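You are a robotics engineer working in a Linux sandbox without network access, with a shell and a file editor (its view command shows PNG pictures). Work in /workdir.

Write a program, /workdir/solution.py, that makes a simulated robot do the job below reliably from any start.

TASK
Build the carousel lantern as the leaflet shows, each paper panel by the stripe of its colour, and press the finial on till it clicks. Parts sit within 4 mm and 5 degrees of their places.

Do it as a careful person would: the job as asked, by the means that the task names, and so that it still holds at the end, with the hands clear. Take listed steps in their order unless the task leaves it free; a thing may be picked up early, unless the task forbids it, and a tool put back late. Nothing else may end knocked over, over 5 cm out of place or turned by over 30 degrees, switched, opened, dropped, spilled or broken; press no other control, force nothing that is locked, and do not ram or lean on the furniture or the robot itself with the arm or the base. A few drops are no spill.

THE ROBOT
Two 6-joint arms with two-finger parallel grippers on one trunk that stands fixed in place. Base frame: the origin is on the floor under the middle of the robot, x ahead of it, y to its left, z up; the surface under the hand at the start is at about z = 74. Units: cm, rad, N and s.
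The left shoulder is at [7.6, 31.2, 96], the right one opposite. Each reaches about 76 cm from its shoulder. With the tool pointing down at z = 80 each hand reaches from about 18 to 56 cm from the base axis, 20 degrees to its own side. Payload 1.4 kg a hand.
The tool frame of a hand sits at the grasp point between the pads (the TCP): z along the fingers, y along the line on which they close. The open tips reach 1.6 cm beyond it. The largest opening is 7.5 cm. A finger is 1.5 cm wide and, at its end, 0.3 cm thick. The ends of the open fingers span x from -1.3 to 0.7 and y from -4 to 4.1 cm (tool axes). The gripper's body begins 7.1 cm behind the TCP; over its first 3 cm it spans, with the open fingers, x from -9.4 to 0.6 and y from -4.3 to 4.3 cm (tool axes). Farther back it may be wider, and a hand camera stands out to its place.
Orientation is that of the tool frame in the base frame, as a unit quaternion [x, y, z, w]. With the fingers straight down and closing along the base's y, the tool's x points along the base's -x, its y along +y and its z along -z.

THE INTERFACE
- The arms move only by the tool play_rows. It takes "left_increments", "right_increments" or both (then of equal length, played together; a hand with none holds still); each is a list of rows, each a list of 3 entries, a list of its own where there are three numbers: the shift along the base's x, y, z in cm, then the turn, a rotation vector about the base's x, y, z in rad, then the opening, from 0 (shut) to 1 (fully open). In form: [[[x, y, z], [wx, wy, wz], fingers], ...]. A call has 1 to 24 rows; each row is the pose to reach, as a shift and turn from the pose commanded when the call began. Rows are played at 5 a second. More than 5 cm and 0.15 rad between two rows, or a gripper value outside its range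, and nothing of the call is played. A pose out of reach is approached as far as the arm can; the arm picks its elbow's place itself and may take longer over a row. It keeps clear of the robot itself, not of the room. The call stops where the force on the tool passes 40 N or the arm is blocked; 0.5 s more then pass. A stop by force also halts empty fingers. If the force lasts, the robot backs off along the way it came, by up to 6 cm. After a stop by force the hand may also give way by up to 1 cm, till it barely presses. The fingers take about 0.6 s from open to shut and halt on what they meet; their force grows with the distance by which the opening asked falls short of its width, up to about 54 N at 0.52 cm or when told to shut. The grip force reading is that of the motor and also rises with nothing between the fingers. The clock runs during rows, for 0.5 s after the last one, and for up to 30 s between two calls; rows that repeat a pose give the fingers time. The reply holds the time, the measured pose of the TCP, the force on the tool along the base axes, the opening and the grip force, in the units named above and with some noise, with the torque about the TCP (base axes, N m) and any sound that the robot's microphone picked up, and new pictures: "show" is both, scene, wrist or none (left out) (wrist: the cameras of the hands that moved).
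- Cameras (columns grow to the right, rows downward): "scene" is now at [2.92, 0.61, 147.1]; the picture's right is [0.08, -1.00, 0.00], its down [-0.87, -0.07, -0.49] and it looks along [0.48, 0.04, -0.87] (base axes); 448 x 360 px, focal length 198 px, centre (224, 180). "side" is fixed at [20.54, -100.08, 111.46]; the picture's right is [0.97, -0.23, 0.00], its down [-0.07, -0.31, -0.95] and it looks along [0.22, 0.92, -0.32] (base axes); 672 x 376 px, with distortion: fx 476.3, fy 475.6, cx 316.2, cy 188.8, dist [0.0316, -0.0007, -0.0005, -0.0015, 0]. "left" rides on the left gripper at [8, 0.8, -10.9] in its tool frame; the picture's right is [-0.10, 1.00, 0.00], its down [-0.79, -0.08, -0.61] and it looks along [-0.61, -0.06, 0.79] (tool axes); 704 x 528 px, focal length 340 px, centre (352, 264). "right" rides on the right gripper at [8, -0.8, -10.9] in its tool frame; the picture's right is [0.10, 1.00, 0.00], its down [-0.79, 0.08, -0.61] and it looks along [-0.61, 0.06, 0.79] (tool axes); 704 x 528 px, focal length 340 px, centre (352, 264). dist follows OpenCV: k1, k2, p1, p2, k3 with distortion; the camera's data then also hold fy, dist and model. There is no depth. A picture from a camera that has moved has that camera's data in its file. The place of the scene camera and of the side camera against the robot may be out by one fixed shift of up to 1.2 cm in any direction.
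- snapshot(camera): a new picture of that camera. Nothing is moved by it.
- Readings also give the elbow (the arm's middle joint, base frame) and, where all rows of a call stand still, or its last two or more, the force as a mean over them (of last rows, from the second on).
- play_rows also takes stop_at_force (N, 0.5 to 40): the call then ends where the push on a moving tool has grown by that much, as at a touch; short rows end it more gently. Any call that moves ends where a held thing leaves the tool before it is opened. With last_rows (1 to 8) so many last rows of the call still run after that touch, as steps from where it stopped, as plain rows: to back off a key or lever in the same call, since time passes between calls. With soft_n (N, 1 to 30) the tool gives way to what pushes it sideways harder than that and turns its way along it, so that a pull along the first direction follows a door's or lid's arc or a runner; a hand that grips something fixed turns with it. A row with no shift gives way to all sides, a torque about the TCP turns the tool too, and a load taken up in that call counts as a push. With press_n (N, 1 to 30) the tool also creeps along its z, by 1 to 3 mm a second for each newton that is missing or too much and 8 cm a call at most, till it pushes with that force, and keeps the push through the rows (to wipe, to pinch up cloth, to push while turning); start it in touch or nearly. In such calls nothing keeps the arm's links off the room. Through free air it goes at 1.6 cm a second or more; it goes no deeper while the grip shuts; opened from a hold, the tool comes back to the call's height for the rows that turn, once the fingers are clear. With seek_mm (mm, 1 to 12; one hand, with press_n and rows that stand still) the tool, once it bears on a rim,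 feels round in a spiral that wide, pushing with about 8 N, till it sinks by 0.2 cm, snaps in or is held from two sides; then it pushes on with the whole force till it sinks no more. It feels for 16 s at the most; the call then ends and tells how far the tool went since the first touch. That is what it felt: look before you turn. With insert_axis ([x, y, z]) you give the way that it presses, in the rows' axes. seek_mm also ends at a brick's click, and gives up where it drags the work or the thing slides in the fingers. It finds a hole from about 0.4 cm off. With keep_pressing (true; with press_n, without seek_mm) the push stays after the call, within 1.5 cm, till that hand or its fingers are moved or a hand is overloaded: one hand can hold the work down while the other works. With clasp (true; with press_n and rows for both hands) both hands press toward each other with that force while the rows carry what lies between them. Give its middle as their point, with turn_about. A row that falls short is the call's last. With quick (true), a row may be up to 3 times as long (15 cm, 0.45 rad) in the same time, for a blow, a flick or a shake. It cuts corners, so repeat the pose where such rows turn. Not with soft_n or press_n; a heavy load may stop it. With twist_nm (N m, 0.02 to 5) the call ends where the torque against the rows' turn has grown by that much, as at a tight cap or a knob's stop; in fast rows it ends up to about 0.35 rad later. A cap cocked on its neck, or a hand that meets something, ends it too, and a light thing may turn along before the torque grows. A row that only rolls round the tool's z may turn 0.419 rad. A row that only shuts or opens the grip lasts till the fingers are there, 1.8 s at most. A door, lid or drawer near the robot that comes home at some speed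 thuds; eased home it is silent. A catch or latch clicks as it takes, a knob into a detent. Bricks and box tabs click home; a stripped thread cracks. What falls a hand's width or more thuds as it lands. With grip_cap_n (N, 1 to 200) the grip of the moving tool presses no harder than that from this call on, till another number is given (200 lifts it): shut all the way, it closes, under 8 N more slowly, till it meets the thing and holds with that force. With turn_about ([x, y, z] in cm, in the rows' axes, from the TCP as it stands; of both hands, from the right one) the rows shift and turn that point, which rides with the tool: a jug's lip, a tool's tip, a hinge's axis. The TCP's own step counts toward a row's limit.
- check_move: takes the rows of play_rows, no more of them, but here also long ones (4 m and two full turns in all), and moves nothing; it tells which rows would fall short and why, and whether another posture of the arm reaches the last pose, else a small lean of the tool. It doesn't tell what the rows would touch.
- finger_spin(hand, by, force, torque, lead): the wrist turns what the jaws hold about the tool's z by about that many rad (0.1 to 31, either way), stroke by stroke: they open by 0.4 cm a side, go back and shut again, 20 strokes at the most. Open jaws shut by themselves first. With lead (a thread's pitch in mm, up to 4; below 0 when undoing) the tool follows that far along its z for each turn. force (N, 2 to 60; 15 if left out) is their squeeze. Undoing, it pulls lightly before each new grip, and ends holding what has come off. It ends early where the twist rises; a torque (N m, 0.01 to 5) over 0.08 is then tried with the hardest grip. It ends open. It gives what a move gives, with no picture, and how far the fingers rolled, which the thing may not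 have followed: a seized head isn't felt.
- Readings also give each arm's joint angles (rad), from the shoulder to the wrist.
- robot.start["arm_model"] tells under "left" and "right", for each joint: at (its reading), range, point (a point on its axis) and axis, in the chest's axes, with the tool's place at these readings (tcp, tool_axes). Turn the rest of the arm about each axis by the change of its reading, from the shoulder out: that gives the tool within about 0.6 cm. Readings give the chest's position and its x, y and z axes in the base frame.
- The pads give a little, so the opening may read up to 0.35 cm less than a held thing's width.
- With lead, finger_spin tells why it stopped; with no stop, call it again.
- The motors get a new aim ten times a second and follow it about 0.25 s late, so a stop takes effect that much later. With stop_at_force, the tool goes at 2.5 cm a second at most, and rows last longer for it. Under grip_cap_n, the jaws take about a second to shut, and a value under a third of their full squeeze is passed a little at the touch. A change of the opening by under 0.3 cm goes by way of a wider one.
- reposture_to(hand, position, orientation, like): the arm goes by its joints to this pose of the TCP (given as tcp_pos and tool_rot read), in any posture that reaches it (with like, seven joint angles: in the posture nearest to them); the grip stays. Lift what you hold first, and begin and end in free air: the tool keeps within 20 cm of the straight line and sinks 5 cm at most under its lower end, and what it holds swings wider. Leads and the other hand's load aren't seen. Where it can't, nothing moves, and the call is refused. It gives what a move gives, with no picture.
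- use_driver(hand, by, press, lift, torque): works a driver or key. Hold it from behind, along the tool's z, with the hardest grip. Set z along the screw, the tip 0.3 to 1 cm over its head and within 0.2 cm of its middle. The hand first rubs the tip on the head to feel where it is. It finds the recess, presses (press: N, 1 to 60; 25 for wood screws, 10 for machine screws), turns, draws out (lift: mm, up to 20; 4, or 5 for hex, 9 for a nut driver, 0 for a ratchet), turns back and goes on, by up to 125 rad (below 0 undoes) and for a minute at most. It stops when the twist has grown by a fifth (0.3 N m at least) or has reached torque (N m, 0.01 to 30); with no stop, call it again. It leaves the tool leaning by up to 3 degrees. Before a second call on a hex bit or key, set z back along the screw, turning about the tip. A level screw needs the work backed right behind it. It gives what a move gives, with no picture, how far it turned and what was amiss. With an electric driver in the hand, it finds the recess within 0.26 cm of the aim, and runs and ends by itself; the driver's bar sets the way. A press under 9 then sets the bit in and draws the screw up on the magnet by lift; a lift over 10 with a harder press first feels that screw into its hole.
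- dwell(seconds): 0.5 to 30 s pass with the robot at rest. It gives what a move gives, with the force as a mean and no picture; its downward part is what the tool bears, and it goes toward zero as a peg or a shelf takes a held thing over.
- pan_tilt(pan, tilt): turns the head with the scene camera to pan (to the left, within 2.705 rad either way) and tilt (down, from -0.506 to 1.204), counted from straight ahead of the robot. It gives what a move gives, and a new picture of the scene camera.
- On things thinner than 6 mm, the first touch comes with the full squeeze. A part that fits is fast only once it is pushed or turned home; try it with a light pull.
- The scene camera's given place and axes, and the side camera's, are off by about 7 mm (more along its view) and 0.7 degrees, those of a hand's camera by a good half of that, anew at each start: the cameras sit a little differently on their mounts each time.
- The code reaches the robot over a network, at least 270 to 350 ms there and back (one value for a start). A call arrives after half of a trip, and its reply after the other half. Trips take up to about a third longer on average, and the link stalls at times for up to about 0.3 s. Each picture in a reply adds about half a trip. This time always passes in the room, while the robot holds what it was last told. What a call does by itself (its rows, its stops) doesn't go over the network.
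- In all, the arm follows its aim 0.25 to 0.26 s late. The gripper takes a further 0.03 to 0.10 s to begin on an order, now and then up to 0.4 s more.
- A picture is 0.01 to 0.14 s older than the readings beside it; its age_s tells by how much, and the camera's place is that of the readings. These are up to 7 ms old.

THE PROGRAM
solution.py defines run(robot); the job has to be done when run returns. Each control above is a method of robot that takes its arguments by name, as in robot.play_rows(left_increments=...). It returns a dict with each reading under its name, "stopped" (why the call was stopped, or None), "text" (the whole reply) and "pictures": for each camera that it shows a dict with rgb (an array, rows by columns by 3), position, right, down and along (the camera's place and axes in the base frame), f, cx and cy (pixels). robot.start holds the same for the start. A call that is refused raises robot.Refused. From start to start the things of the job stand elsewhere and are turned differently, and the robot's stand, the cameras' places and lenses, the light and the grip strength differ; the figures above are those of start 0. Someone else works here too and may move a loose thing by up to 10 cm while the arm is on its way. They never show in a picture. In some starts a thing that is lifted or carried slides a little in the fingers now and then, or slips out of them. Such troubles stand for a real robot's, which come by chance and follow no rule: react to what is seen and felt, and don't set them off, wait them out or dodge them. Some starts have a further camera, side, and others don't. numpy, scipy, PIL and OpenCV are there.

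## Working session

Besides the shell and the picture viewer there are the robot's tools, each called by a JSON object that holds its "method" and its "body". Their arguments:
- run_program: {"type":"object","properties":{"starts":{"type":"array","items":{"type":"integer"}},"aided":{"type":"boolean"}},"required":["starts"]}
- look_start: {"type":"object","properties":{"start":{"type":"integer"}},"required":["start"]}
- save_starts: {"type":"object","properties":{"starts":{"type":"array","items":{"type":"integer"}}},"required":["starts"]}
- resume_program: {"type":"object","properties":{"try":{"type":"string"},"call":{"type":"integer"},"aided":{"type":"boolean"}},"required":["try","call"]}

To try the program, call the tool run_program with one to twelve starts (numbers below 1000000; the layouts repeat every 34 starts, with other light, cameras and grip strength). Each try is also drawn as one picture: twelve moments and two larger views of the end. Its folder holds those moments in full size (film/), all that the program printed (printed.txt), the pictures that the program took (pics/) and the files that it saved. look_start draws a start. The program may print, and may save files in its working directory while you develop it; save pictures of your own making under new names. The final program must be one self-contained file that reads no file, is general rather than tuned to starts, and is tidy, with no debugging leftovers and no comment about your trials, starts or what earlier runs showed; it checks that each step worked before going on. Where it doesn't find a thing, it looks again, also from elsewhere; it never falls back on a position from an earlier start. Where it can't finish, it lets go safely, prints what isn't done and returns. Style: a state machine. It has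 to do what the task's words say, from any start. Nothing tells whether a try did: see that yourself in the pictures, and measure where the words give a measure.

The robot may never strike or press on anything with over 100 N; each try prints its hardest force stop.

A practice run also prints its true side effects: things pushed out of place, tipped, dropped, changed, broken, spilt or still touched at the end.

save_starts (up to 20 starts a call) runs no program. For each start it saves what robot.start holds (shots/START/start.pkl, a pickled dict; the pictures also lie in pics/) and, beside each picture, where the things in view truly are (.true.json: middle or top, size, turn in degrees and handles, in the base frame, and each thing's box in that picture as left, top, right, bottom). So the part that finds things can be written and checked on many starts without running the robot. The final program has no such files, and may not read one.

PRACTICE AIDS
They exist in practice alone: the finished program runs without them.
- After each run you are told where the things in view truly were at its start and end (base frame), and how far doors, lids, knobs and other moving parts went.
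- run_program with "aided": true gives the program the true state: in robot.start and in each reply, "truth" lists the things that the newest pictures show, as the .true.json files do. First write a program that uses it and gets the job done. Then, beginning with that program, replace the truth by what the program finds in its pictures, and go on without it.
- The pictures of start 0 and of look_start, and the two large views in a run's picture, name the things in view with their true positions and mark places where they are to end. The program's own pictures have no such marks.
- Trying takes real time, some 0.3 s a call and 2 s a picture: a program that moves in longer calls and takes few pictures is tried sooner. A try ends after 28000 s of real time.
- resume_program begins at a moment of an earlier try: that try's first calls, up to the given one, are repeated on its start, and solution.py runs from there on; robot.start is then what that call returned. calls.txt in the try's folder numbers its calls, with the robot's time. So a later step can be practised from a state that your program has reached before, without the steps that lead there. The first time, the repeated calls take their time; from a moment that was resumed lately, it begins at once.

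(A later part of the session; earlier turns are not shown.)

```bash
cd /workdir; cat src/skills.py
```

```text
# ---------------------------------------------------------------- what the hands can do

ON_PART = np.array([0.2, 0.1, 0.15, 0.03, 0.05, 0.04])      # how well the open fingers are set, in the tool's axes
SQUEEZE = (0.06, 0.12, 0.06, 0.02, 0.02, 0.02)              # how a part shifts when the fingers shut on it
SETTLING = (0.08, 0.08, 0.15, 0.015, 0.015, 0.015)          # how a part shifts when it is let go
CLEAR = 0.6             # the height over a rim at which a part is lined up
GLANCE = 9.0            # this far from its goal a hand looks whether all is still as it was
MOVED = 0.8             # a thing that is off by more has been moved
LEAN, LEAN_BACK = 0.1, 0.26


class Trouble(Exception):
    """A step did not work out."""


class Changed(Trouble):
    """Things are not as they were when the step was planned."""


class Hands:
    """Moving, looking, taking and putting."""

    def __init__(self, kit):
        self.kit, self.rig, self.world = kit, kit.rig, kit.world

    # ---- moving

    @staticmethod
    def path(arm, q):
        room = Room.now(arm)
        way = room.route(arm.joints, q) if room.gap(q) > -0.1 else None
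        log('  path', arm.hand, way and len(way), 'gap', room.gap(q), 'from', room.gap(arm.joints))  #D
        return way and room.paced(way)

    def follow(self, arm, path, rest=1):
        if not arm.follow(path, rest):
            raise Trouble("the %s arm was stopped on its way" % arm.hand)
        self.check_grip(arm)

    def go(self, arm, q, is_wary=False):
        """Takes the arm to a posture by a free way; the other arm makes room if it has to."""
        path = self.path(arm, q)
        if path is None and self.rig.other(arm).held is None:
            self.rest(self.rig.other(arm))
            path = self.path(arm, q)
        if path is None:
            raise Trouble("the %s arm finds no way" % arm.hand)
        goal = arm.tool_at(q)
        far = max([0] + [k + 1 for k, point in enumerate(path) if distance(arm.tool_at(point), goal) > GLANCE])
        if is_wary and far > 2:
            self.follow(arm, path[:far])
            self.keep_watch(arm, *self.kit.loose_near(goal[:3, 3]))
            path = path[far:]
        self.follow(arm, path, 2)

    def rest(self, arm, aside=False):
        """Takes an arm up and out of the way: beside the trunk, or even out of the head's sight."""
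        side = SIDE[arm.hand]
        tool = pose((13, 53 * side, 101), down(1.2 * side, 0.2)) if aside else pose((24, 38 * side, 108), down(0.0, 0.5))
        path = self.path(arm, arm.joints_for(tool)) if distance(tool, arm.tool) > 2.0 else None
        if path is not None:
            self.follow(arm, path)

    def make_room(self, arm, *tools):
        """Sends the other arm away if it is near any of these poses."""
        partner = self.rig.other(arm)
        joints = [q for q in map(arm.joints_for, tools) if q is not None]
        if partner.held is None and any(balls_gap(arm.balls(q), partner.balls()) < 3.0 for q in joints):
            self.rest(partner)

    @staticmethod
    def withdraw(arm, opening=None):
        arm.glide([Room(arm, opening).way_out(arm.tool)], 0.9)

    def spread(self, arm, width):
        """Sets the opening of an empty hand, where there is room for that."""
        if abs(width - arm.grip) > 0.3:
            if width > arm.grip and Room(arm, width).gap(arm.joints) < 0.4:
                self.withdraw(arm, width)
            arm.fingers(width)

    def carry(self, arm, poses, step, free=False):
        """Takes the held part along straight lines through these poses."""
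        if not arm.glide([T @ inv(arm.held.local) for T in poses], step, free):
            raise Trouble("the %s cannot be moved on" % arm.held.name)
        self.check_grip(arm)

    # ---- looking

    def look(self, arm, *things):
        """Measures things with the arm's camera; tells for each whether it is there, or None if it is out of sight."""
        picture = self.rig.look(arm)
        return {thing: self.kit.spot(picture, thing) for thing in things}

    def keep_watch(self, arm, *things):
        """The same, while a plan relies on the loose things staying where they are."""
        before = {thing: thing.pose() for thing in things if thing in self.kit.loose()}
        found = self.look(arm, *things)
        for thing, T in before.items():
            if np.abs(thing.all_balls(thing.pose()) - thing.all_balls(T)).max() > MOVED:
                raise Changed("the %s has moved" % thing.name)
        return found

    def watch(self, arm, goal, variety):
        """Sets the free hand's camera to see, from the side, how the held part goes into its place."""
        part, watcher = arm.held, self.rig.other(arm)
        tools = [shifted(goal, height * UP) @ inv(part.local) for height in (0.0, part.entry + HOVER)]
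        joints = [q for q in map(arm.joints_for, tools + [backed_off(tools[0], 7.0)]) if q is not None]
        busy = np.vstack([arm.balls(q) for q in joints + [arm.joints]]) + [0, 0, 0, 1.2]
        tips = apply(goal, part.tips) + part.entry * UP
        sight = tips.mean(0) - (tools[1] @ arm.camera.local)[:3, 3]
        bearing, whim = math.atan2(sight[1], sight[0]), RANDOM.uniform(0.0, 2 * math.pi)

        def wish(azimuth, slant):
            return (4 * math.cos(azimuth - bearing) ** 2 + ((slant - 60 * DEGREE) / 0.3) ** 2
                    + variety * (1 + math.cos(3 * azimuth + whim)))

        self.spread(watcher, OPEN)
        points = np.vstack([around(tip + height * UP, 0.8) for tip in tips for height in (0.2, 2.0)])
        q = best_view(watcher, points, 18.0 + np.linalg.norm(tips[0] - tips.mean(0)), wish, [part], busy)
        path = None if q is None else self.path(watcher, q)
        if path is None:
            log('NO WATCH')  #D
            self.make_room(arm, *tools)
            return []
        self.follow(watcher, path, 2)
        return [watcher]

    # ---- taking

    def check_grip(self, arm):
        part = arm.held
        if part is not None and arm.opening < 0.5 * part.width:
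            arm.held = None
            part.forget()
            raise Trouble("the %s has slipped out of the fingers" % part.name)

    def reach_round(self, arm, part, hold):
        """Sets the open fingers round a part that stands, lies or is held by the other hand."""
        opening, planned = part.width + part.spare, part.pose() @ hold
        things = [part.parent, part] if isinstance(part.parent, Body) else [part]
        is_passed = isinstance(part.parent, Arm)
        before = Room(arm, opening, partner=None if is_passed else NOBODY).way_out(planned)
        self.make_room(arm, planned, before)
        self.spread(arm, opening)
        self.go(arm, arm.joints_for(before), not is_passed)
        found = self.look(arm, *things)
        if not any(found.values()) or (found[part] is False and not part.is_stowed):
            things[-1 if not part.is_stowed else 0].is_missed = not is_passed
            raise Trouble("the %s is not seen where it was" % part.name)
        tool = part.pose() @ hold
        if distance(tool, planned) > 1.5 or angle(tool, planned) > 0.15:
            raise Changed("the %s has moved" % part.name)
        if not arm.glide([backed_off(tool, distance(before, planned) - 1.0), tool], 0.8):
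            raise Trouble("the hand does not get to the " + part.name)
        self.keep_watch(arm, *things)
        arm.settle(HERE, part.pose() @ hold, ON_PART, tries=4)
        log('set', show(inv(part.pose() @ hold) @ arm.tool))  #D
        if not arm.is_at(HERE, part.pose() @ hold, 3.2 * ON_PART):
            raise Trouble("the fingers do not get round the " + part.name)

    def grip(self, arm, part, hold):
        part.bad_holds.append(part.pose() @ hold)
        try:
            self.reach_round(arm, part, hold)
        except Changed:
            part.bad_holds.pop()
            raise
        arm.fingers(0.0, part.force)
        log('grip', part.name, arm.opening, arm.reply[arm.hand + '_grasp_force'])  #D
        if not max(0.5 * part.width, part.width - 0.45) < arm.opening < part.width + 0.3:
            raise Trouble("the fingers have missed the " + part.name)
        part.bad_holds.pop()

    def take(self, arm, part, hold):
        """Grips a part and lifts it free, or takes it over from the other hand."""
        self.grip(arm, part, hold)
        giver, lift = self.rig.other(arm), part.rise()
        is_passed = giver.held is part
        if is_passed:
            giver.fingers(part.width + part.spare)
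            giver.held = None
        else:
            part.home = part.pose()
        self.world.attach(part, arm)
        arm.held, part.is_stowed = part, False
        self.world.loosen(part, SQUEEZE, arm.tool)
        self.look(arm, part)
        if is_passed:
            self.withdraw(giver)
        else:
            self.carry(arm, [shifted(part.pose(), lift * UP)], 0.5)
        self.world.loosen(part, SLIDE, arm.tool)
        self.world.loosen(part, SQUEEZE, arm.tool)
        part.come_square(arm)
        self.look(arm, part)
        log('held', show(inv(hold) @ inv(part.local)))  #D

    def pass_on(self, giver, new_hold, meeting):
        part = giver.held
        self.make_room(giver, meeting @ inv(part.local))
        self.go(giver, giver.joints_for(meeting @ inv(part.local)))
        self.look(giver, part)
        self.take(self.rig.other(giver), part, new_hold)

    def drag(self, carrier, goal):
        """Slides the rack or the base over the table, by something that sits in it."""
        cost, *way = best_handle(carrier, goal)
        if cost == math.inf:
            raise Trouble("there is nothing to slide the %s by" % carrier.name)
        arm, handle, hold = way
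        self.make_room(arm, goal @ handle.local @ hold)
        self.grip(arm, handle, hold)
        hold, lead = inv(carrier.pose()) @ arm.tool, np.zeros(3)
        for _ in range(3):
            start = carrier.pose()
            has_gone = arm.glide([shifted(goal @ hold, lead)], 0.4, free=False)
            turn = rot_z(yaw_of(arm.tool @ inv(hold)))
            carrier.local = pose([*(arm.tool[:3, 3] - turn @ hold[:3, 3])[:2], start[2, 3]], turn)
            self.world.covariance[carrier.slots, carrier.slots] += carrier.on_the_level(0.4, 0.04, carrier.wobble)
            self.look(arm, carrier)
            carrier.slid = carrier.pose() @ inv(start) @ carrier.slid
            lead += goal[:3, 3] - carrier.pose()[:3, 3]
            log('dragged', carrier.name, show(inv(goal) @ carrier.pose()), np.array(arm.reply[arm.hand + '_contact_force']))  #D
            if not has_gone or distance(carrier.pose(), goal) < 0.6 or np.linalg.norm(lead) > 3.0:
                break
        arm.relax()
        arm.fingers(handle.width + handle.spare)
        self.withdraw(arm)
        self.world.covariance[carrier.slots, carrier.slots] += carrier.on_the_level(0.2, 0.02, carrier.wobble)
        if not self.look(arm, carrier)[carrier]:
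            carrier.is_missed = True

    # ---- putting

    def measure(self, arms, goal):
        """Looks at the held part and its place; gives the place as it is now known."""
        part = arms[0].held
        for arm in arms:
            self.keep_watch(arm, *part.bearers(), part)
        self.check_grip(arms[0])
        return part.nearest_place(goal)

    def bring(self, arm, goal, variety):
        """Brings the held part over its place; gives the arms that see it, and the place."""
        part, hold = arm.held, inv(arm.held.local)
        tools = [shifted(goal, height * UP) @ hold for height in (part.entry + HOVER, 0.0)]
        self.make_room(arm, *tools)
        self.go(arm, arm.joints_for(tools[0]), True)
        self.world.loosen(part, SLIDE, arm.tool)
        goal = self.measure([arm], goal)
        if distance(hold, inv(part.local)) > 0.6 or angle(hold, inv(part.local)) > 0.08:
            raise Changed("the %s has slid in the fingers" % part.name)
        arms = [arm] + self.watch(arm, goal, variety)
        return arms, self.measure(arms, goal)

    def line_up(self, arms, goal, lead):
        """Sets the part's mouth on the arc that leads down to the rim of its place."""
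        arm, part = arms[0], arms[0].held
        above = pose(part.entry * UP) @ lead
        self.carry(arm, [shifted(goal @ above, -CLEAR * arm.fall(part.local @ part.mouth))], 0.5, True)
        for _ in range(3):
            goal = self.measure(arms, goal)
            target = part.local @ part.mouth, goal @ above @ part.mouth, part.aim, CLEAR
            log('  lined', 10 * (arm.miss(*target)[0] * part.aim)[:3], np.degrees((arm.miss(*target)[0] * part.aim)[3:]))  #D
            if arm.is_at(*target):
                break
            arm.settle(*target)
        return goal

    def lower_in(self, arms, goal, way, offset):
        """Lowers the part on to its place's rim, straight or with a small search."""
        arm, part = arms[0], arms[0].held
        goal = self.line_up(arms, goal, pose(offset))
        point, across = part.local @ part.mouth, goal[:3, 0]
        touch = arm.fall(point) * ((part.pose() @ part.mouth)[2, 3] - (goal @ part.mouth)[2, 3] - part.entry + 0.3)
        if way == "stir":
            spiral = [(0.1 + 0.02 * k) * rot_z(2.4 * k) @ across - 0.03 * k * UP for k in range(10)]
            arm.feel(point, [touch, touch, *(touch + spiral), touch - 0.3 * UP], 0.6)
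        elif way == "rock":
            swings = [0.25 * (-1) ** k * across - 0.1 * (k + 1) * UP for k in range(3)]
            arm.feel(point, [touch, touch, *(touch + swings), touch - 0.3 * UP], 0.25)
        else:
            arm.feel(point, [touch + 0.2 * arm.fall(point)])
        return self.measure(arms, goal)

    def lean_in(self, arms, goal):
        """Dips one corner of a square tenon into its hole, then draws it into the hole's corner."""
        arm, part = arms[0], arms[0].held
        toward = unit(np.sign(goal[:3, :3].T @ (shoulder(arm.hand) - goal[:3, 3])) * [1.0, 1.0, 0.0])
        corner = part.mouth @ pose(0.85 * toward)

        def leaning(lean, back):
            return pose(-back * toward) @ corner @ pose(turn=rot(lean * np.cross(UP, toward))) @ inv(corner)

        goal = self.line_up(arms, goal, leaning(LEAN, LEAN_BACK))
        steps = ((0.4, LEAN, LEAN_BACK), (0.45, LEAN, -0.2), (0.7, 0.6 * LEAN, -0.1))
        self.carry(arm, [goal @ pose((part.entry - depth) * UP) @ leaning(*how) for depth, *how in steps], 0.15)
        return self.measure(arms, goal)

    def can_lean(self, arm, goal):
        """Whether the arm has room to lean the held part a little toward itself."""
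        part = arm.held
        axis = np.cross(UP, unit((shoulder(arm.hand) - goal[:3, 3]) * [1.0, 1.0, 0.0]))
        tool = pose(goal[:3, 3] + part.entry * UP, rot(LEAN * axis) @ goal[:3, :3]) @ inv(part.local)
        return effort(Room(arm), tool, shifted(tool, -UP), shifted(tool, UP)) < math.inf

    def lift_out(self, arm, goal, clearance):
        """Lifts the held part straight up until its tips are this far over the rim."""
        part = arm.held
        lowest = (apply(part.pose(), part.tips) - apply(goal, part.tips))[:, 2].min()
        if lowest < part.entry + clearance - 0.3:
            self.carry(arm, [shifted(part.pose(), (part.entry + clearance - lowest) * UP)], 0.4)

    def let_go(self, arm, parent):
        part = arm.held
        arm.relax()
        arm.fingers(part.width + part.spare / 2)
        self.world.attach(part, parent)
        arm.held = None
        self.world.loosen(part, SETTLING)
        self.withdraw(arm)

    def set_down(self, arm):
        """Lays the held part on a free spot of the table or, failing that, back where it was taken."""
        part, hold = arm.held, inv(arm.held.local)
        others, points = self.kit.beside(part), self.kit.grid(6.0)
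        points = points[np.argsort(np.linalg.norm(points - arm.tool[:3, 3], axis=1))[:40]]
        spots = [T for T in self.kit.resting_poses(part, part.rests[-1][::4], points)
                 if others.gap(moved_balls(shifted(T, UP), part.balls)) > 0.7]
        cost, *goal = Placing(part, spots).direct(arm, hold)
        goal = goal[0] if cost < math.inf else part.home
        above = shifted(goal, (part.lift + 1.0) * UP)
        self.make_room(arm, goal @ hold, above @ hold)
        self.go(arm, arm.joints_for(above @ hold), True)
        arm.settle(part.local, above, ON_PART)
        arm.glide([goal @ hold], 0.4, free=False)
        self.let_go(arm, None)
        part.is_missed = True

    def come_clear(self, arm):
        """Gets a hand out of whatever it was doing."""
        part = arm.held
        if part is not None:
            self.check_grip(arm)
            for goal in part.places():
                if np.hypot(*(part.pose() - goal)[:2, 3]) < 3.0 and tilt_of(part.pose()) < 0.4:
                    self.lift_out(arm, goal, HOVER)
        elif arm.grip == 0.0:
            arm.relax()
            arm.fingers(arm.opening + 2.0)
            self.withdraw(arm)
        elif Room(arm).gap(arm.joints) < SAFE - 0.3:
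            self.withdraw(arm)


# ---------------------------------------------------------------- looking for things

HEAD_POSES = ((0.0, 1.05), (0.4, 0.95), (-0.4, 0.95))
BASE_VIEWS = ((34, -45, 40), (27, -85, 45), (27, -10, 35))      # distance, azimuth of the left camera, slant


class Search:
    """The looking round with the head and with the hands' cameras."""

    def __init__(self, hands):
        self.hands, self.kit, self.rig = hands, hands.kit, hands.rig

    def from_above(self, pan, tilt):
        for arm in self.rig.arms:
            self.hands.rest(arm, aside=True)
        self.rig.call("pan_tilt", pan=pan, tilt=tilt)
        return self.rig.look_from_above()

    def view(self, arm, points, reach, wish, thing):
        """Takes a picture of some points from well above the table, and measures the thing and all that is loose."""
        self.hands.spread(arm, OPEN)
        q = best_view(arm, points, reach, wish, [thing], lowest=TABLE_Z + 10)
        path = None if q is None else self.hands.path(arm, q)
        if path is None:
            return None, None
        self.hands.follow(arm, path, 2)
        picture = self.rig.look(arm)
        loose = self.kit.loose()
        found = {other: self.kit.spot(picture, other) for other in loose + [thing] * (thing not in loose)}
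        return picture, found[thing]

    def close_look(self, thing, point, azimuth=None):
        """The same, by whichever hand is nearer."""
        size = min(9.0, max(3.0, float(np.abs(thing.balls[:, :2]).max())))
        for arm in sorted(self.rig.arms, key=lambda arm: -SIDE[arm.hand] * point[1]):
            if arm.held is None:
                self.hands.make_room(arm, pose(point + 12 * UP, down(0.0, 0.5)))
                picture, found = self.view(arm, around(point, size), 19.0 + 1.4 * size, liking(azimuth), thing)
                if picture is not None:
                    return picture, found
        return None, None

    def overview(self):
        """Finds the big things with the head; true once the base and the rack are known."""
        kit = self.kit
        for pan, tilt in HEAD_POSES:
            picture = self.from_above(pan, tilt)
            for thing in (kit.base, kit.rack, kit.leaflet, kit.table, kit.tray, kit.frame):
                if not thing.is_known():
                    kit.discover(picture, thing)
            if all(thing.is_known() for thing in (kit.base, kit.rack, kit.table)):
                break
        return all(thing.is_known() or self.find(thing) for thing in (kit.base, kit.rack))

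    def calibrate(self):
        """Each hand sees the base from three sides, which tells how far off its arm and its camera are."""
        base = self.kit.base
        for arm in self.rig.arms:
            for reach, azimuth, slant in BASE_VIEWS:
                wish = liking(azimuth * SIDE[arm.hand] * DEGREE, slant * DEGREE)
                self.view(arm, around(base.pose()[:3, 3], 8.0), reach, wish, base)
            self.hands.rest(arm)

    def read_rack(self):
        """Measures the rack and tells the panels in it apart."""
        rack = self.kit.rack
        for azimuth in (-0.3, 0.4, -0.9):
            picture, found = self.close_look(rack, rack.pose()[:3, 3] + 3 * UP, azimuth)
            if found:
                self.kit.sort_panels(picture)
                return True
        return False

    def leads(self, thing):
        """Where to look for a thing: where it was, then where the head sees it or colours like its own."""
        if thing.is_known() or thing.last_seen is not None:
            yield thing.pose()[:3, 3] if thing.is_known() else thing.last_seen
        picture = self.from_above(*HEAD_POSES[0])
        if self.kit.discover(picture, thing):
            yield thing.pose()[:3, 3]
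        yield from (T[:3, 3] for T in self.kit.guesses(picture, thing)[:2])

    def find(self, thing):
        """Follows the leads, then goes over the parts of the table that no picture has shown; true if it is found."""
        unseen, leads = self.kit.grid(4.0) + 1.5 * UP, self.leads(thing)
        for _ in range(16):
            point = next(leads, None)
            if point is None and len(unseen):
                middle = (42.0, 0.0, TABLE_Z) if thing.last_seen is None else thing.last_seen
                point = unseen[np.linalg.norm(unseen - middle, axis=1).argmin()]
            if point is None:
                break
            log('find', thing.name, np.array(point))  #D
            picture, found = self.close_look(thing, point)
            if found and not thing.is_sure():
                picture, found = self.close_look(thing, thing.pose()[:3, 3], RANDOM.uniform(-1.0, 1.0))
            if found:
                thing.is_missed = False
                return True
            if found is False and thing.is_known() and isinstance(thing, Part):
                thing.forget()
            unseen = unseen[np.linalg.norm(unseen - point, axis=1) > 4.5]
            if picture is not None and len(unseen):
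                near = np.linalg.norm(unseen - picture.camera.pose()[:3, 3], axis=1) < 42.0
                unseen = unseen[~(near & picture.frames(unseen) & ~picture.hidden(unseen, thing))]
        return False
```

```bash
cd /workdir; cat off.py viz.py st.py ed.py mk.sh src/debug.py dry.py t25.py; ls runs | tail -20; ls runs/014_start0
```

```text
# offline helpers: load the modules, rebuild a logged state, overlay drawing
import pickle,json,glob,sys,time,os,zlib
os.chdir('/workdir')
MODS="geom kin shapes world vision arm plan parts".split()+[m for m in "choice skills job truth".split() if os.path.exists(f"/workdir/src/{m}.py")]
for _m in MODS: exec(compile(open(f'/workdir/src/{_m}.py').read(),f'/workdir/src/{_m}.py','exec'))
exec(open('/workdir/src/debug.py').read().replace("open('log.txt','a')","sys.stdout"))
exec(open('/workdir/viz.py').read())
np.set_printoptions(precision=3,suppress=True,linewidth=170)
class Stub:
    def __init__(s,start): s.start=start
    def snapshot(s,camera): return {'pictures':{camera:s.pic},'text':''}
START0=pickle.load(open('/workdir/shots/0/start.pkl','rb'))
def rundir(run): return run if '/' in run else glob.glob('/workdir/runs/*%s_start%s'%tuple(run.split('_')))[0]
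def picfile(run,n,cam):
    ns=[int(l.split()[2]) for l in open(run+'/log.txt') if ' PIC ' in l and l.split()[3]==cam]
    fs=sorted(glob.glob(f'{run}/pics/*_{cam}.png'),key=lambda f:int(f.split('/')[-1].split('_')[0]))[1+(cam=='scene'):]
    return fs[ns.index(n)]
def reload(run,n):
    run=rundir(run);d=pickle.loads(zlib.decompress(open(f'{run}/p{n:03d}.pkl','rb').read()));st=d['state']
    rig=Rig(Stub(START0));w=rig.world;kit=Kit(rig)
    B={b.name:b for b in w.nodes if isinstance(b,Body)};B.update({a.hand:a for a in rig.arms})
    for name,par,loc,slot in st['bodies']:
        assert B[name].slots.start==slot;B[name].parent=B.get(par);B[name].local=loc
    for a,s in zip(rig.arms,st['arms']):
        for k,v in s.items(): setattr(a,k,v)
        a.held=B.get(s['held']);a.refresh()
    rig.robot.pic=dict(d['data'],rgb=d['rgb'] if d.get('rgb') is not None else cv2.imread(picfile(run,n,d['cam']))[:,:,::-1])
    pic=rig.look_from_above() if d['cam']=='scene' else rig.look(B[d['cam']])
    w.covariance=np.zeros((STATE_SIZE,STATE_SIZE));k=len(st['P']);w.covariance[:k,:k]=st['P'];pic.truth=d['truth'];pic.kit=kit;return pic,B
def fixflags(pic,B):
    kit=pic.kit
    for b in B.values():
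        if isinstance(b,Part):
            b.is_stowed=b.is_snug=False
            if b.parent is kit.rack and isinstance(b,(Post,Spindle,Bar,Panel)) or b.parent is kit.base:
                b.is_stowed=True;b.is_snug=isinstance(b,(Post,Spindle,Bar));b.is_placed=b.parent is kit.base
def shot(run,n,names,sc=.85,crop=None,loc=False):
    pic,B=reload(run,n);fixflags(pic,B)
    bs=[B[k] for k in names]
    if loc: [pic.locate(b) for b in bs]
    return overlay(pic,bs,sc,crop,f'{run} {n}')
def overlay(pic,bodies,sc=2,crop=None,text='',flip=True):
    im=cv2.resize((np.clip(pic.rgb[:,:,::-1],0,1)*255).astype(np.uint8),None,fx=sc,fy=sc,interpolation=cv2.INTER_CUBIC)
    U=[]
    for b in bodies:
        o=pic.outline(b,inv(pic.camera.pose())@b.pose())
        if len(o.uv)==0: continue
        o.match(.7);U.append(o.uv)
        for (u,v),m,s,w,st in zip((o.uv+.5)*sc,o.miss,o.sure,o.weight,o.step):
            c=(255,255,255) if w<.5*min(st,5) else (255,255,0) if abs(m)<.9 and s>.5 else (255,0,255)
            im[int(v):int(v)+(2 if sc>2 else 1),int(u):int(u)+2]=c
    if isinstance(crop,str):
        if U: U=np.vstack(U);lo=np.maximum(U.min(0)-15,0).astype(int);hi=(U.max(0)+15).astype(int);crop=(*lo,*hi)
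        else: crop=None
    if crop is not None: im=im[int(crop[1]*sc):int(crop[3]*sc),int(crop[0]*sc):int(crop[2]*sc)]
    if flip: im=im[::-1,::-1]
    im=np.ascontiguousarray(im);cv2.putText(im,text,(3,12),0,.45,(0,255,255),1)
    return im
def tile(ims,out='/workdir/v/a.png',W=1800):
    rows=[[]];w=0
    for i in ims:
        if i.size==0: continue
        if w+i.shape[1]>W and rows[-1]: rows.append([]);w=0
        rows[-1].append(i);w+=i.shape[1]
    R=[]
    for r in rows:
        H=max(i.shape[0] for i in r);R.append(np.hstack([cv2.copyMakeBorder(i,0,H-i.shape[0],0,2,0) for i in r]))
    W=max(r.shape[1] for r in R);cv2.imwrite(out,np.vstack([cv2.copyMakeBorder(r,0,2,0,W-r.shape[1],0) for r in R]))
def zoom(pic,P,half,sc,bodies=(),text=''):
    uv=pic.project(apply(inv(pic.camera.pose()),np.array(P)));hx,hy=(half,half) if np.isscalar(half) else half
    uv=np.clip(uv,0,pic.size);c=(max(int(uv[0]-hx),0),max(int(uv[1]-hy),0),int(uv[0]+hx),int(uv[1]+hy));return overlay(pic,bodies,sc,c,text,pic.camera.name!='scene camera')
import sys,re,glob,collections
B=sys.argv[1]
for f in sorted(glob.glob(f'runs/{B}_start*/log.txt'),key=lambda f:int(re.search(r'start(\d+)',f)[1])):
    L=open(f).read().split('\n');out=[];cur='';t0=0
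    for l in L:
        w=l.split()
        if len(w)<3: continue
        if '>> FIT' in l: cur+=w[3][0]
        if '== PASS' in l: cur+='H'
        if 'TROUBLE' in l: cur+='c' if 'Changed' in l else '!'
        if '== MAKE_WAY' in l: cur+='W'
        if '== SET_DOWN' in l: cur+='D'
        if '== FIND' in l: cur+='?'
        if 'NO WATCH' in l: cur+='n'
        if '>> CHECK' in l or 'SKIP' in l:
            nm=w[3] if 'CHECK' in l else 'SKIP';out.append(nm[:4]+':'+cur);cur=''
    print(re.search(r'start(\d+)',f)[1],' '.join(out),cur,L[-2].split()[0])
def sub(f,a,b,n=1):
    f='/workdir/src/'+f+'.py';s=open(f).read();assert a in s,(f,a);open(f,'w').write(s.replace(a,b,n))
def cut(f,a,b,new):
    f='/workdir/src/'+f+'.py';s=open(f).read();i=s.index(a);j=s.index(b,i+1) if b else len(s);open(f,'w').write(s[:i]+new+s[j:])
#!/bin/sh
# ./mk.sh d  -> debug build;  ./mk.sh -> final build
cd /workdir; F="src/geom.py src/kin.py src/shapes.py src/world.py src/vision.py src/arm.py src/plan.py src/parts.py src/choice.py src/skills.py src/job.py"
if [ "$1" = d ]; then shift; cat $F src/debug.py $(for m in "$@"; do echo src/$m.py; done) > solution.py; else cat src/head.py $F | grep -v '#D$' > solution.py; fi
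python -m py_compile solution.py; wc -l solution.py

import traceback as _tb, pickle as _pk, os as _os, time as _time, zlib as _zl
_LOG=open('log.txt','a')
_T=[0.0];_N=[0]
def log(*a):
    with np.printoptions(precision=1,suppress=True,linewidth=200):
        print('%4.0f'%_T[0],*[('%.2f'%x if isinstance(x,float) else x) for x in a],file=_LOG,flush=True)
def show(T):
    return 'mm[%.1f %.1f %.1f] deg[%.1f %.1f %.1f]'%(*10*T[:3,3],*np.degrees(rotvec(T[:3,:3])))
def dump_state(rig):
    w=rig.world
    return dict(P=w.covariance.copy(),arms=[dict(errors=a.errors.copy(),read=a.read,play=a.play,opening=a.opening,aim=a.aim,trail=a.trail.copy(),lean=a.lean,grip=a.grip,held=a.held and a.held.name) for a in rig.arms],
        bodies=[(n.name,None if n.parent is None else getattr(n.parent,'name',None) or n.parent.hand,n.local,n.slots.start) for n in w.nodes if isinstance(n,Body)])
def instrument(robot):
    class Spy:
        Refused=getattr(robot,'Refused',Exception);start=robot.start;rig=None;calls=0;truth=None
        def __getattr__(s,name):
            def f(**k):
                s.calls+=1;r=getattr(robot,name)(**k)
                if 't' in r: _T[0]=r['t']
                if name=='snapshot': s.data=r['pictures'][k['camera']];s.cam=k['camera'];s.truth=r.get('truth')
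                else:
                    ex=[l for l in r['text'].split('\n') if l and not l.startswith(('left_','right_','chest','head','t:','right joints','left joints','right joints allow','left joints allow'))]
                    if ex or r.get('stopped'): log('NOTE call',s.calls,name,ex,r.get('stopped'))
                return r
            return f
    spy=Spy();init=Picture.__init__;loc=Picture.locate
    def pinit(self,world,*a):
        init(self,world,*a);_N[0]+=1;self.n=_N[0]
        open('p%03d.pkl'%self.n,'wb').write(_zl.compress(_pk.dumps(dict(cam=spy.cam,data={k:v for k,v in spy.data.items() if k!='rgb'},state=dump_state(world.arms[0].rig),rgb=spy.data['rgb'] if spy.cam=='scene' else None,call=spy.calls,truth=spy.truth)),1))
        log('  PIC',self.n,spy.cam,'call',spy.calls)
    def ploc(self,body,*a,**k):
        M=inv(self.camera.pose())@body.pose();f=loc(self,body,*a,**k)
        if f is not None: log('    see' if f else '    MISS',body.name,'%.2f chi %.0f len %.0f'%self.last,show(inv(M)@inv(self.camera.pose())@body.pose()) if f else '')
        return f
    Picture.__init__=pinit;Picture.locate=ploc
    return spy
# dry run of the whole job with an ideal fake robot (no pictures: all is where the truth says)
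import pickle,sys,os,json,time,numpy as np
sys.path.insert(0,'/workdir');os.chdir('/workdir');import tt
s=int(sys.argv[1]);st=pickle.load(open(f'shots/{s}/start.pkl','rb'));TH=tt.things(s)
os.makedirs('/tmp/dry',exist_ok=True);os.chdir('/tmp/dry')
for m in "geom kin shapes world vision arm plan parts choice skills job debug truth".split(): exec(compile(open(f'/workdir/src/{m}.py').read(),f'/workdir/src/{m}.py','exec'))
_LOG=open(f'log{s}.txt','w');FRICTION*=0;DROOP*=0;PULSE*=0;PULSE_GAIN[:]=1
W=[1];J=[None]
class R:
    start=st;Refused=ValueError
    def __init__(r): r.T={h:pose(st[h+'_tcp_pos'],Rotation.from_quat(st[h+'_tool_rot']).as_matrix()) for h in HANDS};r.o=dict(left=7.5,right=7.5);r.t=0;r.n=0;r.pics=0
    def rep(r):
        job=J[0];_T[0]=r.t
        d=dict(st,text='heard: snap' if job.part is job.kit.finial and job.holder() and job.kit.finial.over(job.kit.finial.places()[0])[1]<.2 and job.kit.finial.over(job.kit.finial.places()[0])[0]<1 else '',stopped=None,t=r.t)
        for h,T in r.T.items():
            q=inverse(h,T);S=SIDE[h]
            d.update({h+'_contact_force':[0,0,0],h+'_tcp_pos':T[:3,3],h+'_tool_rot':Rotation.from_matrix(T[:3,:3]).as_quat(),h+'_joint angles':[-S*q[0],q[1],0,q[2],q[3],S*q[4]+np.pi/2,S*q[5]],h+'_opening':r.o[h]})
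        return d
    def play_rows(r,**k):
        for h in r.T:
            rows=k.get(h+'_increments')
            if rows:
                C=r.T[h];P=C;assert len(rows)<=24
                for a,b,c in rows:
                    T=pose(C[:3,3]+a,rot(b)@C[:3,:3]);assert distance(P,T)<=5 and angle(P,T)<=.15,(distance(P,T),angle(P,T));P=T
                r.T[h]=T;r.o[h]=c*7.5 if c>0 else (r.o[h] if getattr(r,h,1)==0 else W[0]-.05);setattr(r,h,c);r.t+=.2*len(rows)+.85;r.n+=1
        return r.rep()
    def pan_tilt(r,**k): return r.rep()
    def reposture_to(r,**k): return r.rep()
    def snapshot(r,camera):
        p=dict(st['pictures'][camera])
        if camera!='scene':
            C=r.T[camera]@camera_mount(camera);p.update(position=C[:3,3],right=C[:3,0],down=C[:3,1],along=C[:3,2])
        r.t+=.5;r.pics+=1;return dict(pictures={camera:p},text='')
_g=Hands.grip
def grip(s,arm,part,hold): W[0]=part.width;return _g(s,arm,part,hold)
Hands.grip=grip
Picture.locate=lambda *a,**k:True
Kit.spot=lambda s,p,t:t.is_known()
Kit.discover=lambda *a:False
Kit.sort_panels=lambda *a:None
Thing.is_sure=lambda s:s.is_known()
_K=Kit;rob=R();job=Job.__new__(Job);J[0]=job
def mk(rig):
    global Kit;Kit=_K;return kit_from_truth(rig,TH)
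Kit=mk;job.__init__(rob);t0=time.time();job.run()
L=open(f'log{s}.txt').read()
print(s,'sim %.0f calls %d pics %d cpu %.0f'%(rob.t,rob.n,rob.pics,time.time()-t0),'passes',L.count('== PASS'),'drags',L.count('dragged'),'nowatch',L.count('NO WATCH'),[l[13:110] for l in L.split('\n') if 'TROUBLE' in l][:8],flush=True)
exec(open('off.py').read())
import re
for s in (1,7,10,5):
  p=0
  for l in open(f'runs/014_start{s}/log.txt'):
    if ' PIC ' in l: p=int(l.split()[2])
    if ' way inf' in l:
        pic,B=reload(f'014_{s}',p);fixflags(pic,B);arm=[a for a in pic.world.arms if a.held][0];part=arm.held;pic.locate(part)
        hold=inv(part.local);P=Placing(part,part.next_places())
        g=min(((distance(t@g.pose,hold)+3*angle(t@g.pose,hold),k,g) for k,g in enumerate(part.grips) for t in part.turns),key=lambda o:o[0])[2]
        print(s,p,l.strip(),part.name,arm.hand,'grip at',g.pose[:3,3],'z',g.pose[:3,2],'cost',[round(P.cost(a,g),2) for a in pic.world.arms],'least',P.least_cost())
        for goal in (pl@t for pl in P.places for t in part.turns):
            tool=goal@hold;qs=[arm.joints_for(T) for T in (tool,backed_off(tool,2.5),shifted(tool,(part.entry+HOVER)*UP))]
            if min(map(arm.margin,qs))>-.1: print('    margin',np.array([arm.margin(q) for q in qs]),'gap',np.array([P.rooms[arm].gap(q) for q in qs]))
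012_start25
012_start32
012_start33
012_start36
012_start7
012_start9
013_start16
013_start3
014_start0
014_start1
014_start10
014_start12
014_start14
014_start18
014_start2
014_start23
014_start3
014_start4
014_start5
014_start7
calls.txt
film
film.png
log.txt
p001.pkl
p002.pkl
p003.pkl
p004.pkl
p005.pkl
p006.pkl
p007.pkl
p008.pkl
p009.pkl
p010.pkl
p011.pkl
p012.pkl
p013.pkl
p014.pkl
p015.pkl
p016.pkl
p017.pkl
p018.pkl
p019.pkl
p020.pkl
p021.pkl
p022.pkl
p023.pkl
p024.pkl
p025.pkl
p026.pkl
p027.pkl
p028.pkl
p029.pkl
p030.pkl
p031.pkl
p032.pkl
p033.pkl
p034.pkl
p035.pkl
p036.pkl
p037.pkl
p038.pkl
p039.pkl
p040.pkl
p041.pkl
p042.pkl
p043.pkl
p044.pkl
p045.pkl
p046.pkl
p047.pkl
p048.pkl
p049.pkl
p050.pkl
p051.pkl
p052.pkl
p053.pkl
p054.pkl
p055.pkl
p056.pkl
p057.pkl
p058.pkl
p059.pkl
p060.pkl
p061.pkl
p062.pkl
p063.pkl
p064.pkl
p065.pkl
p066.pkl
p067.pkl
p068.pkl
p069.pkl
p070.pkl
p071.pkl
p072.pkl
pics
printed.txt
solution.py
```

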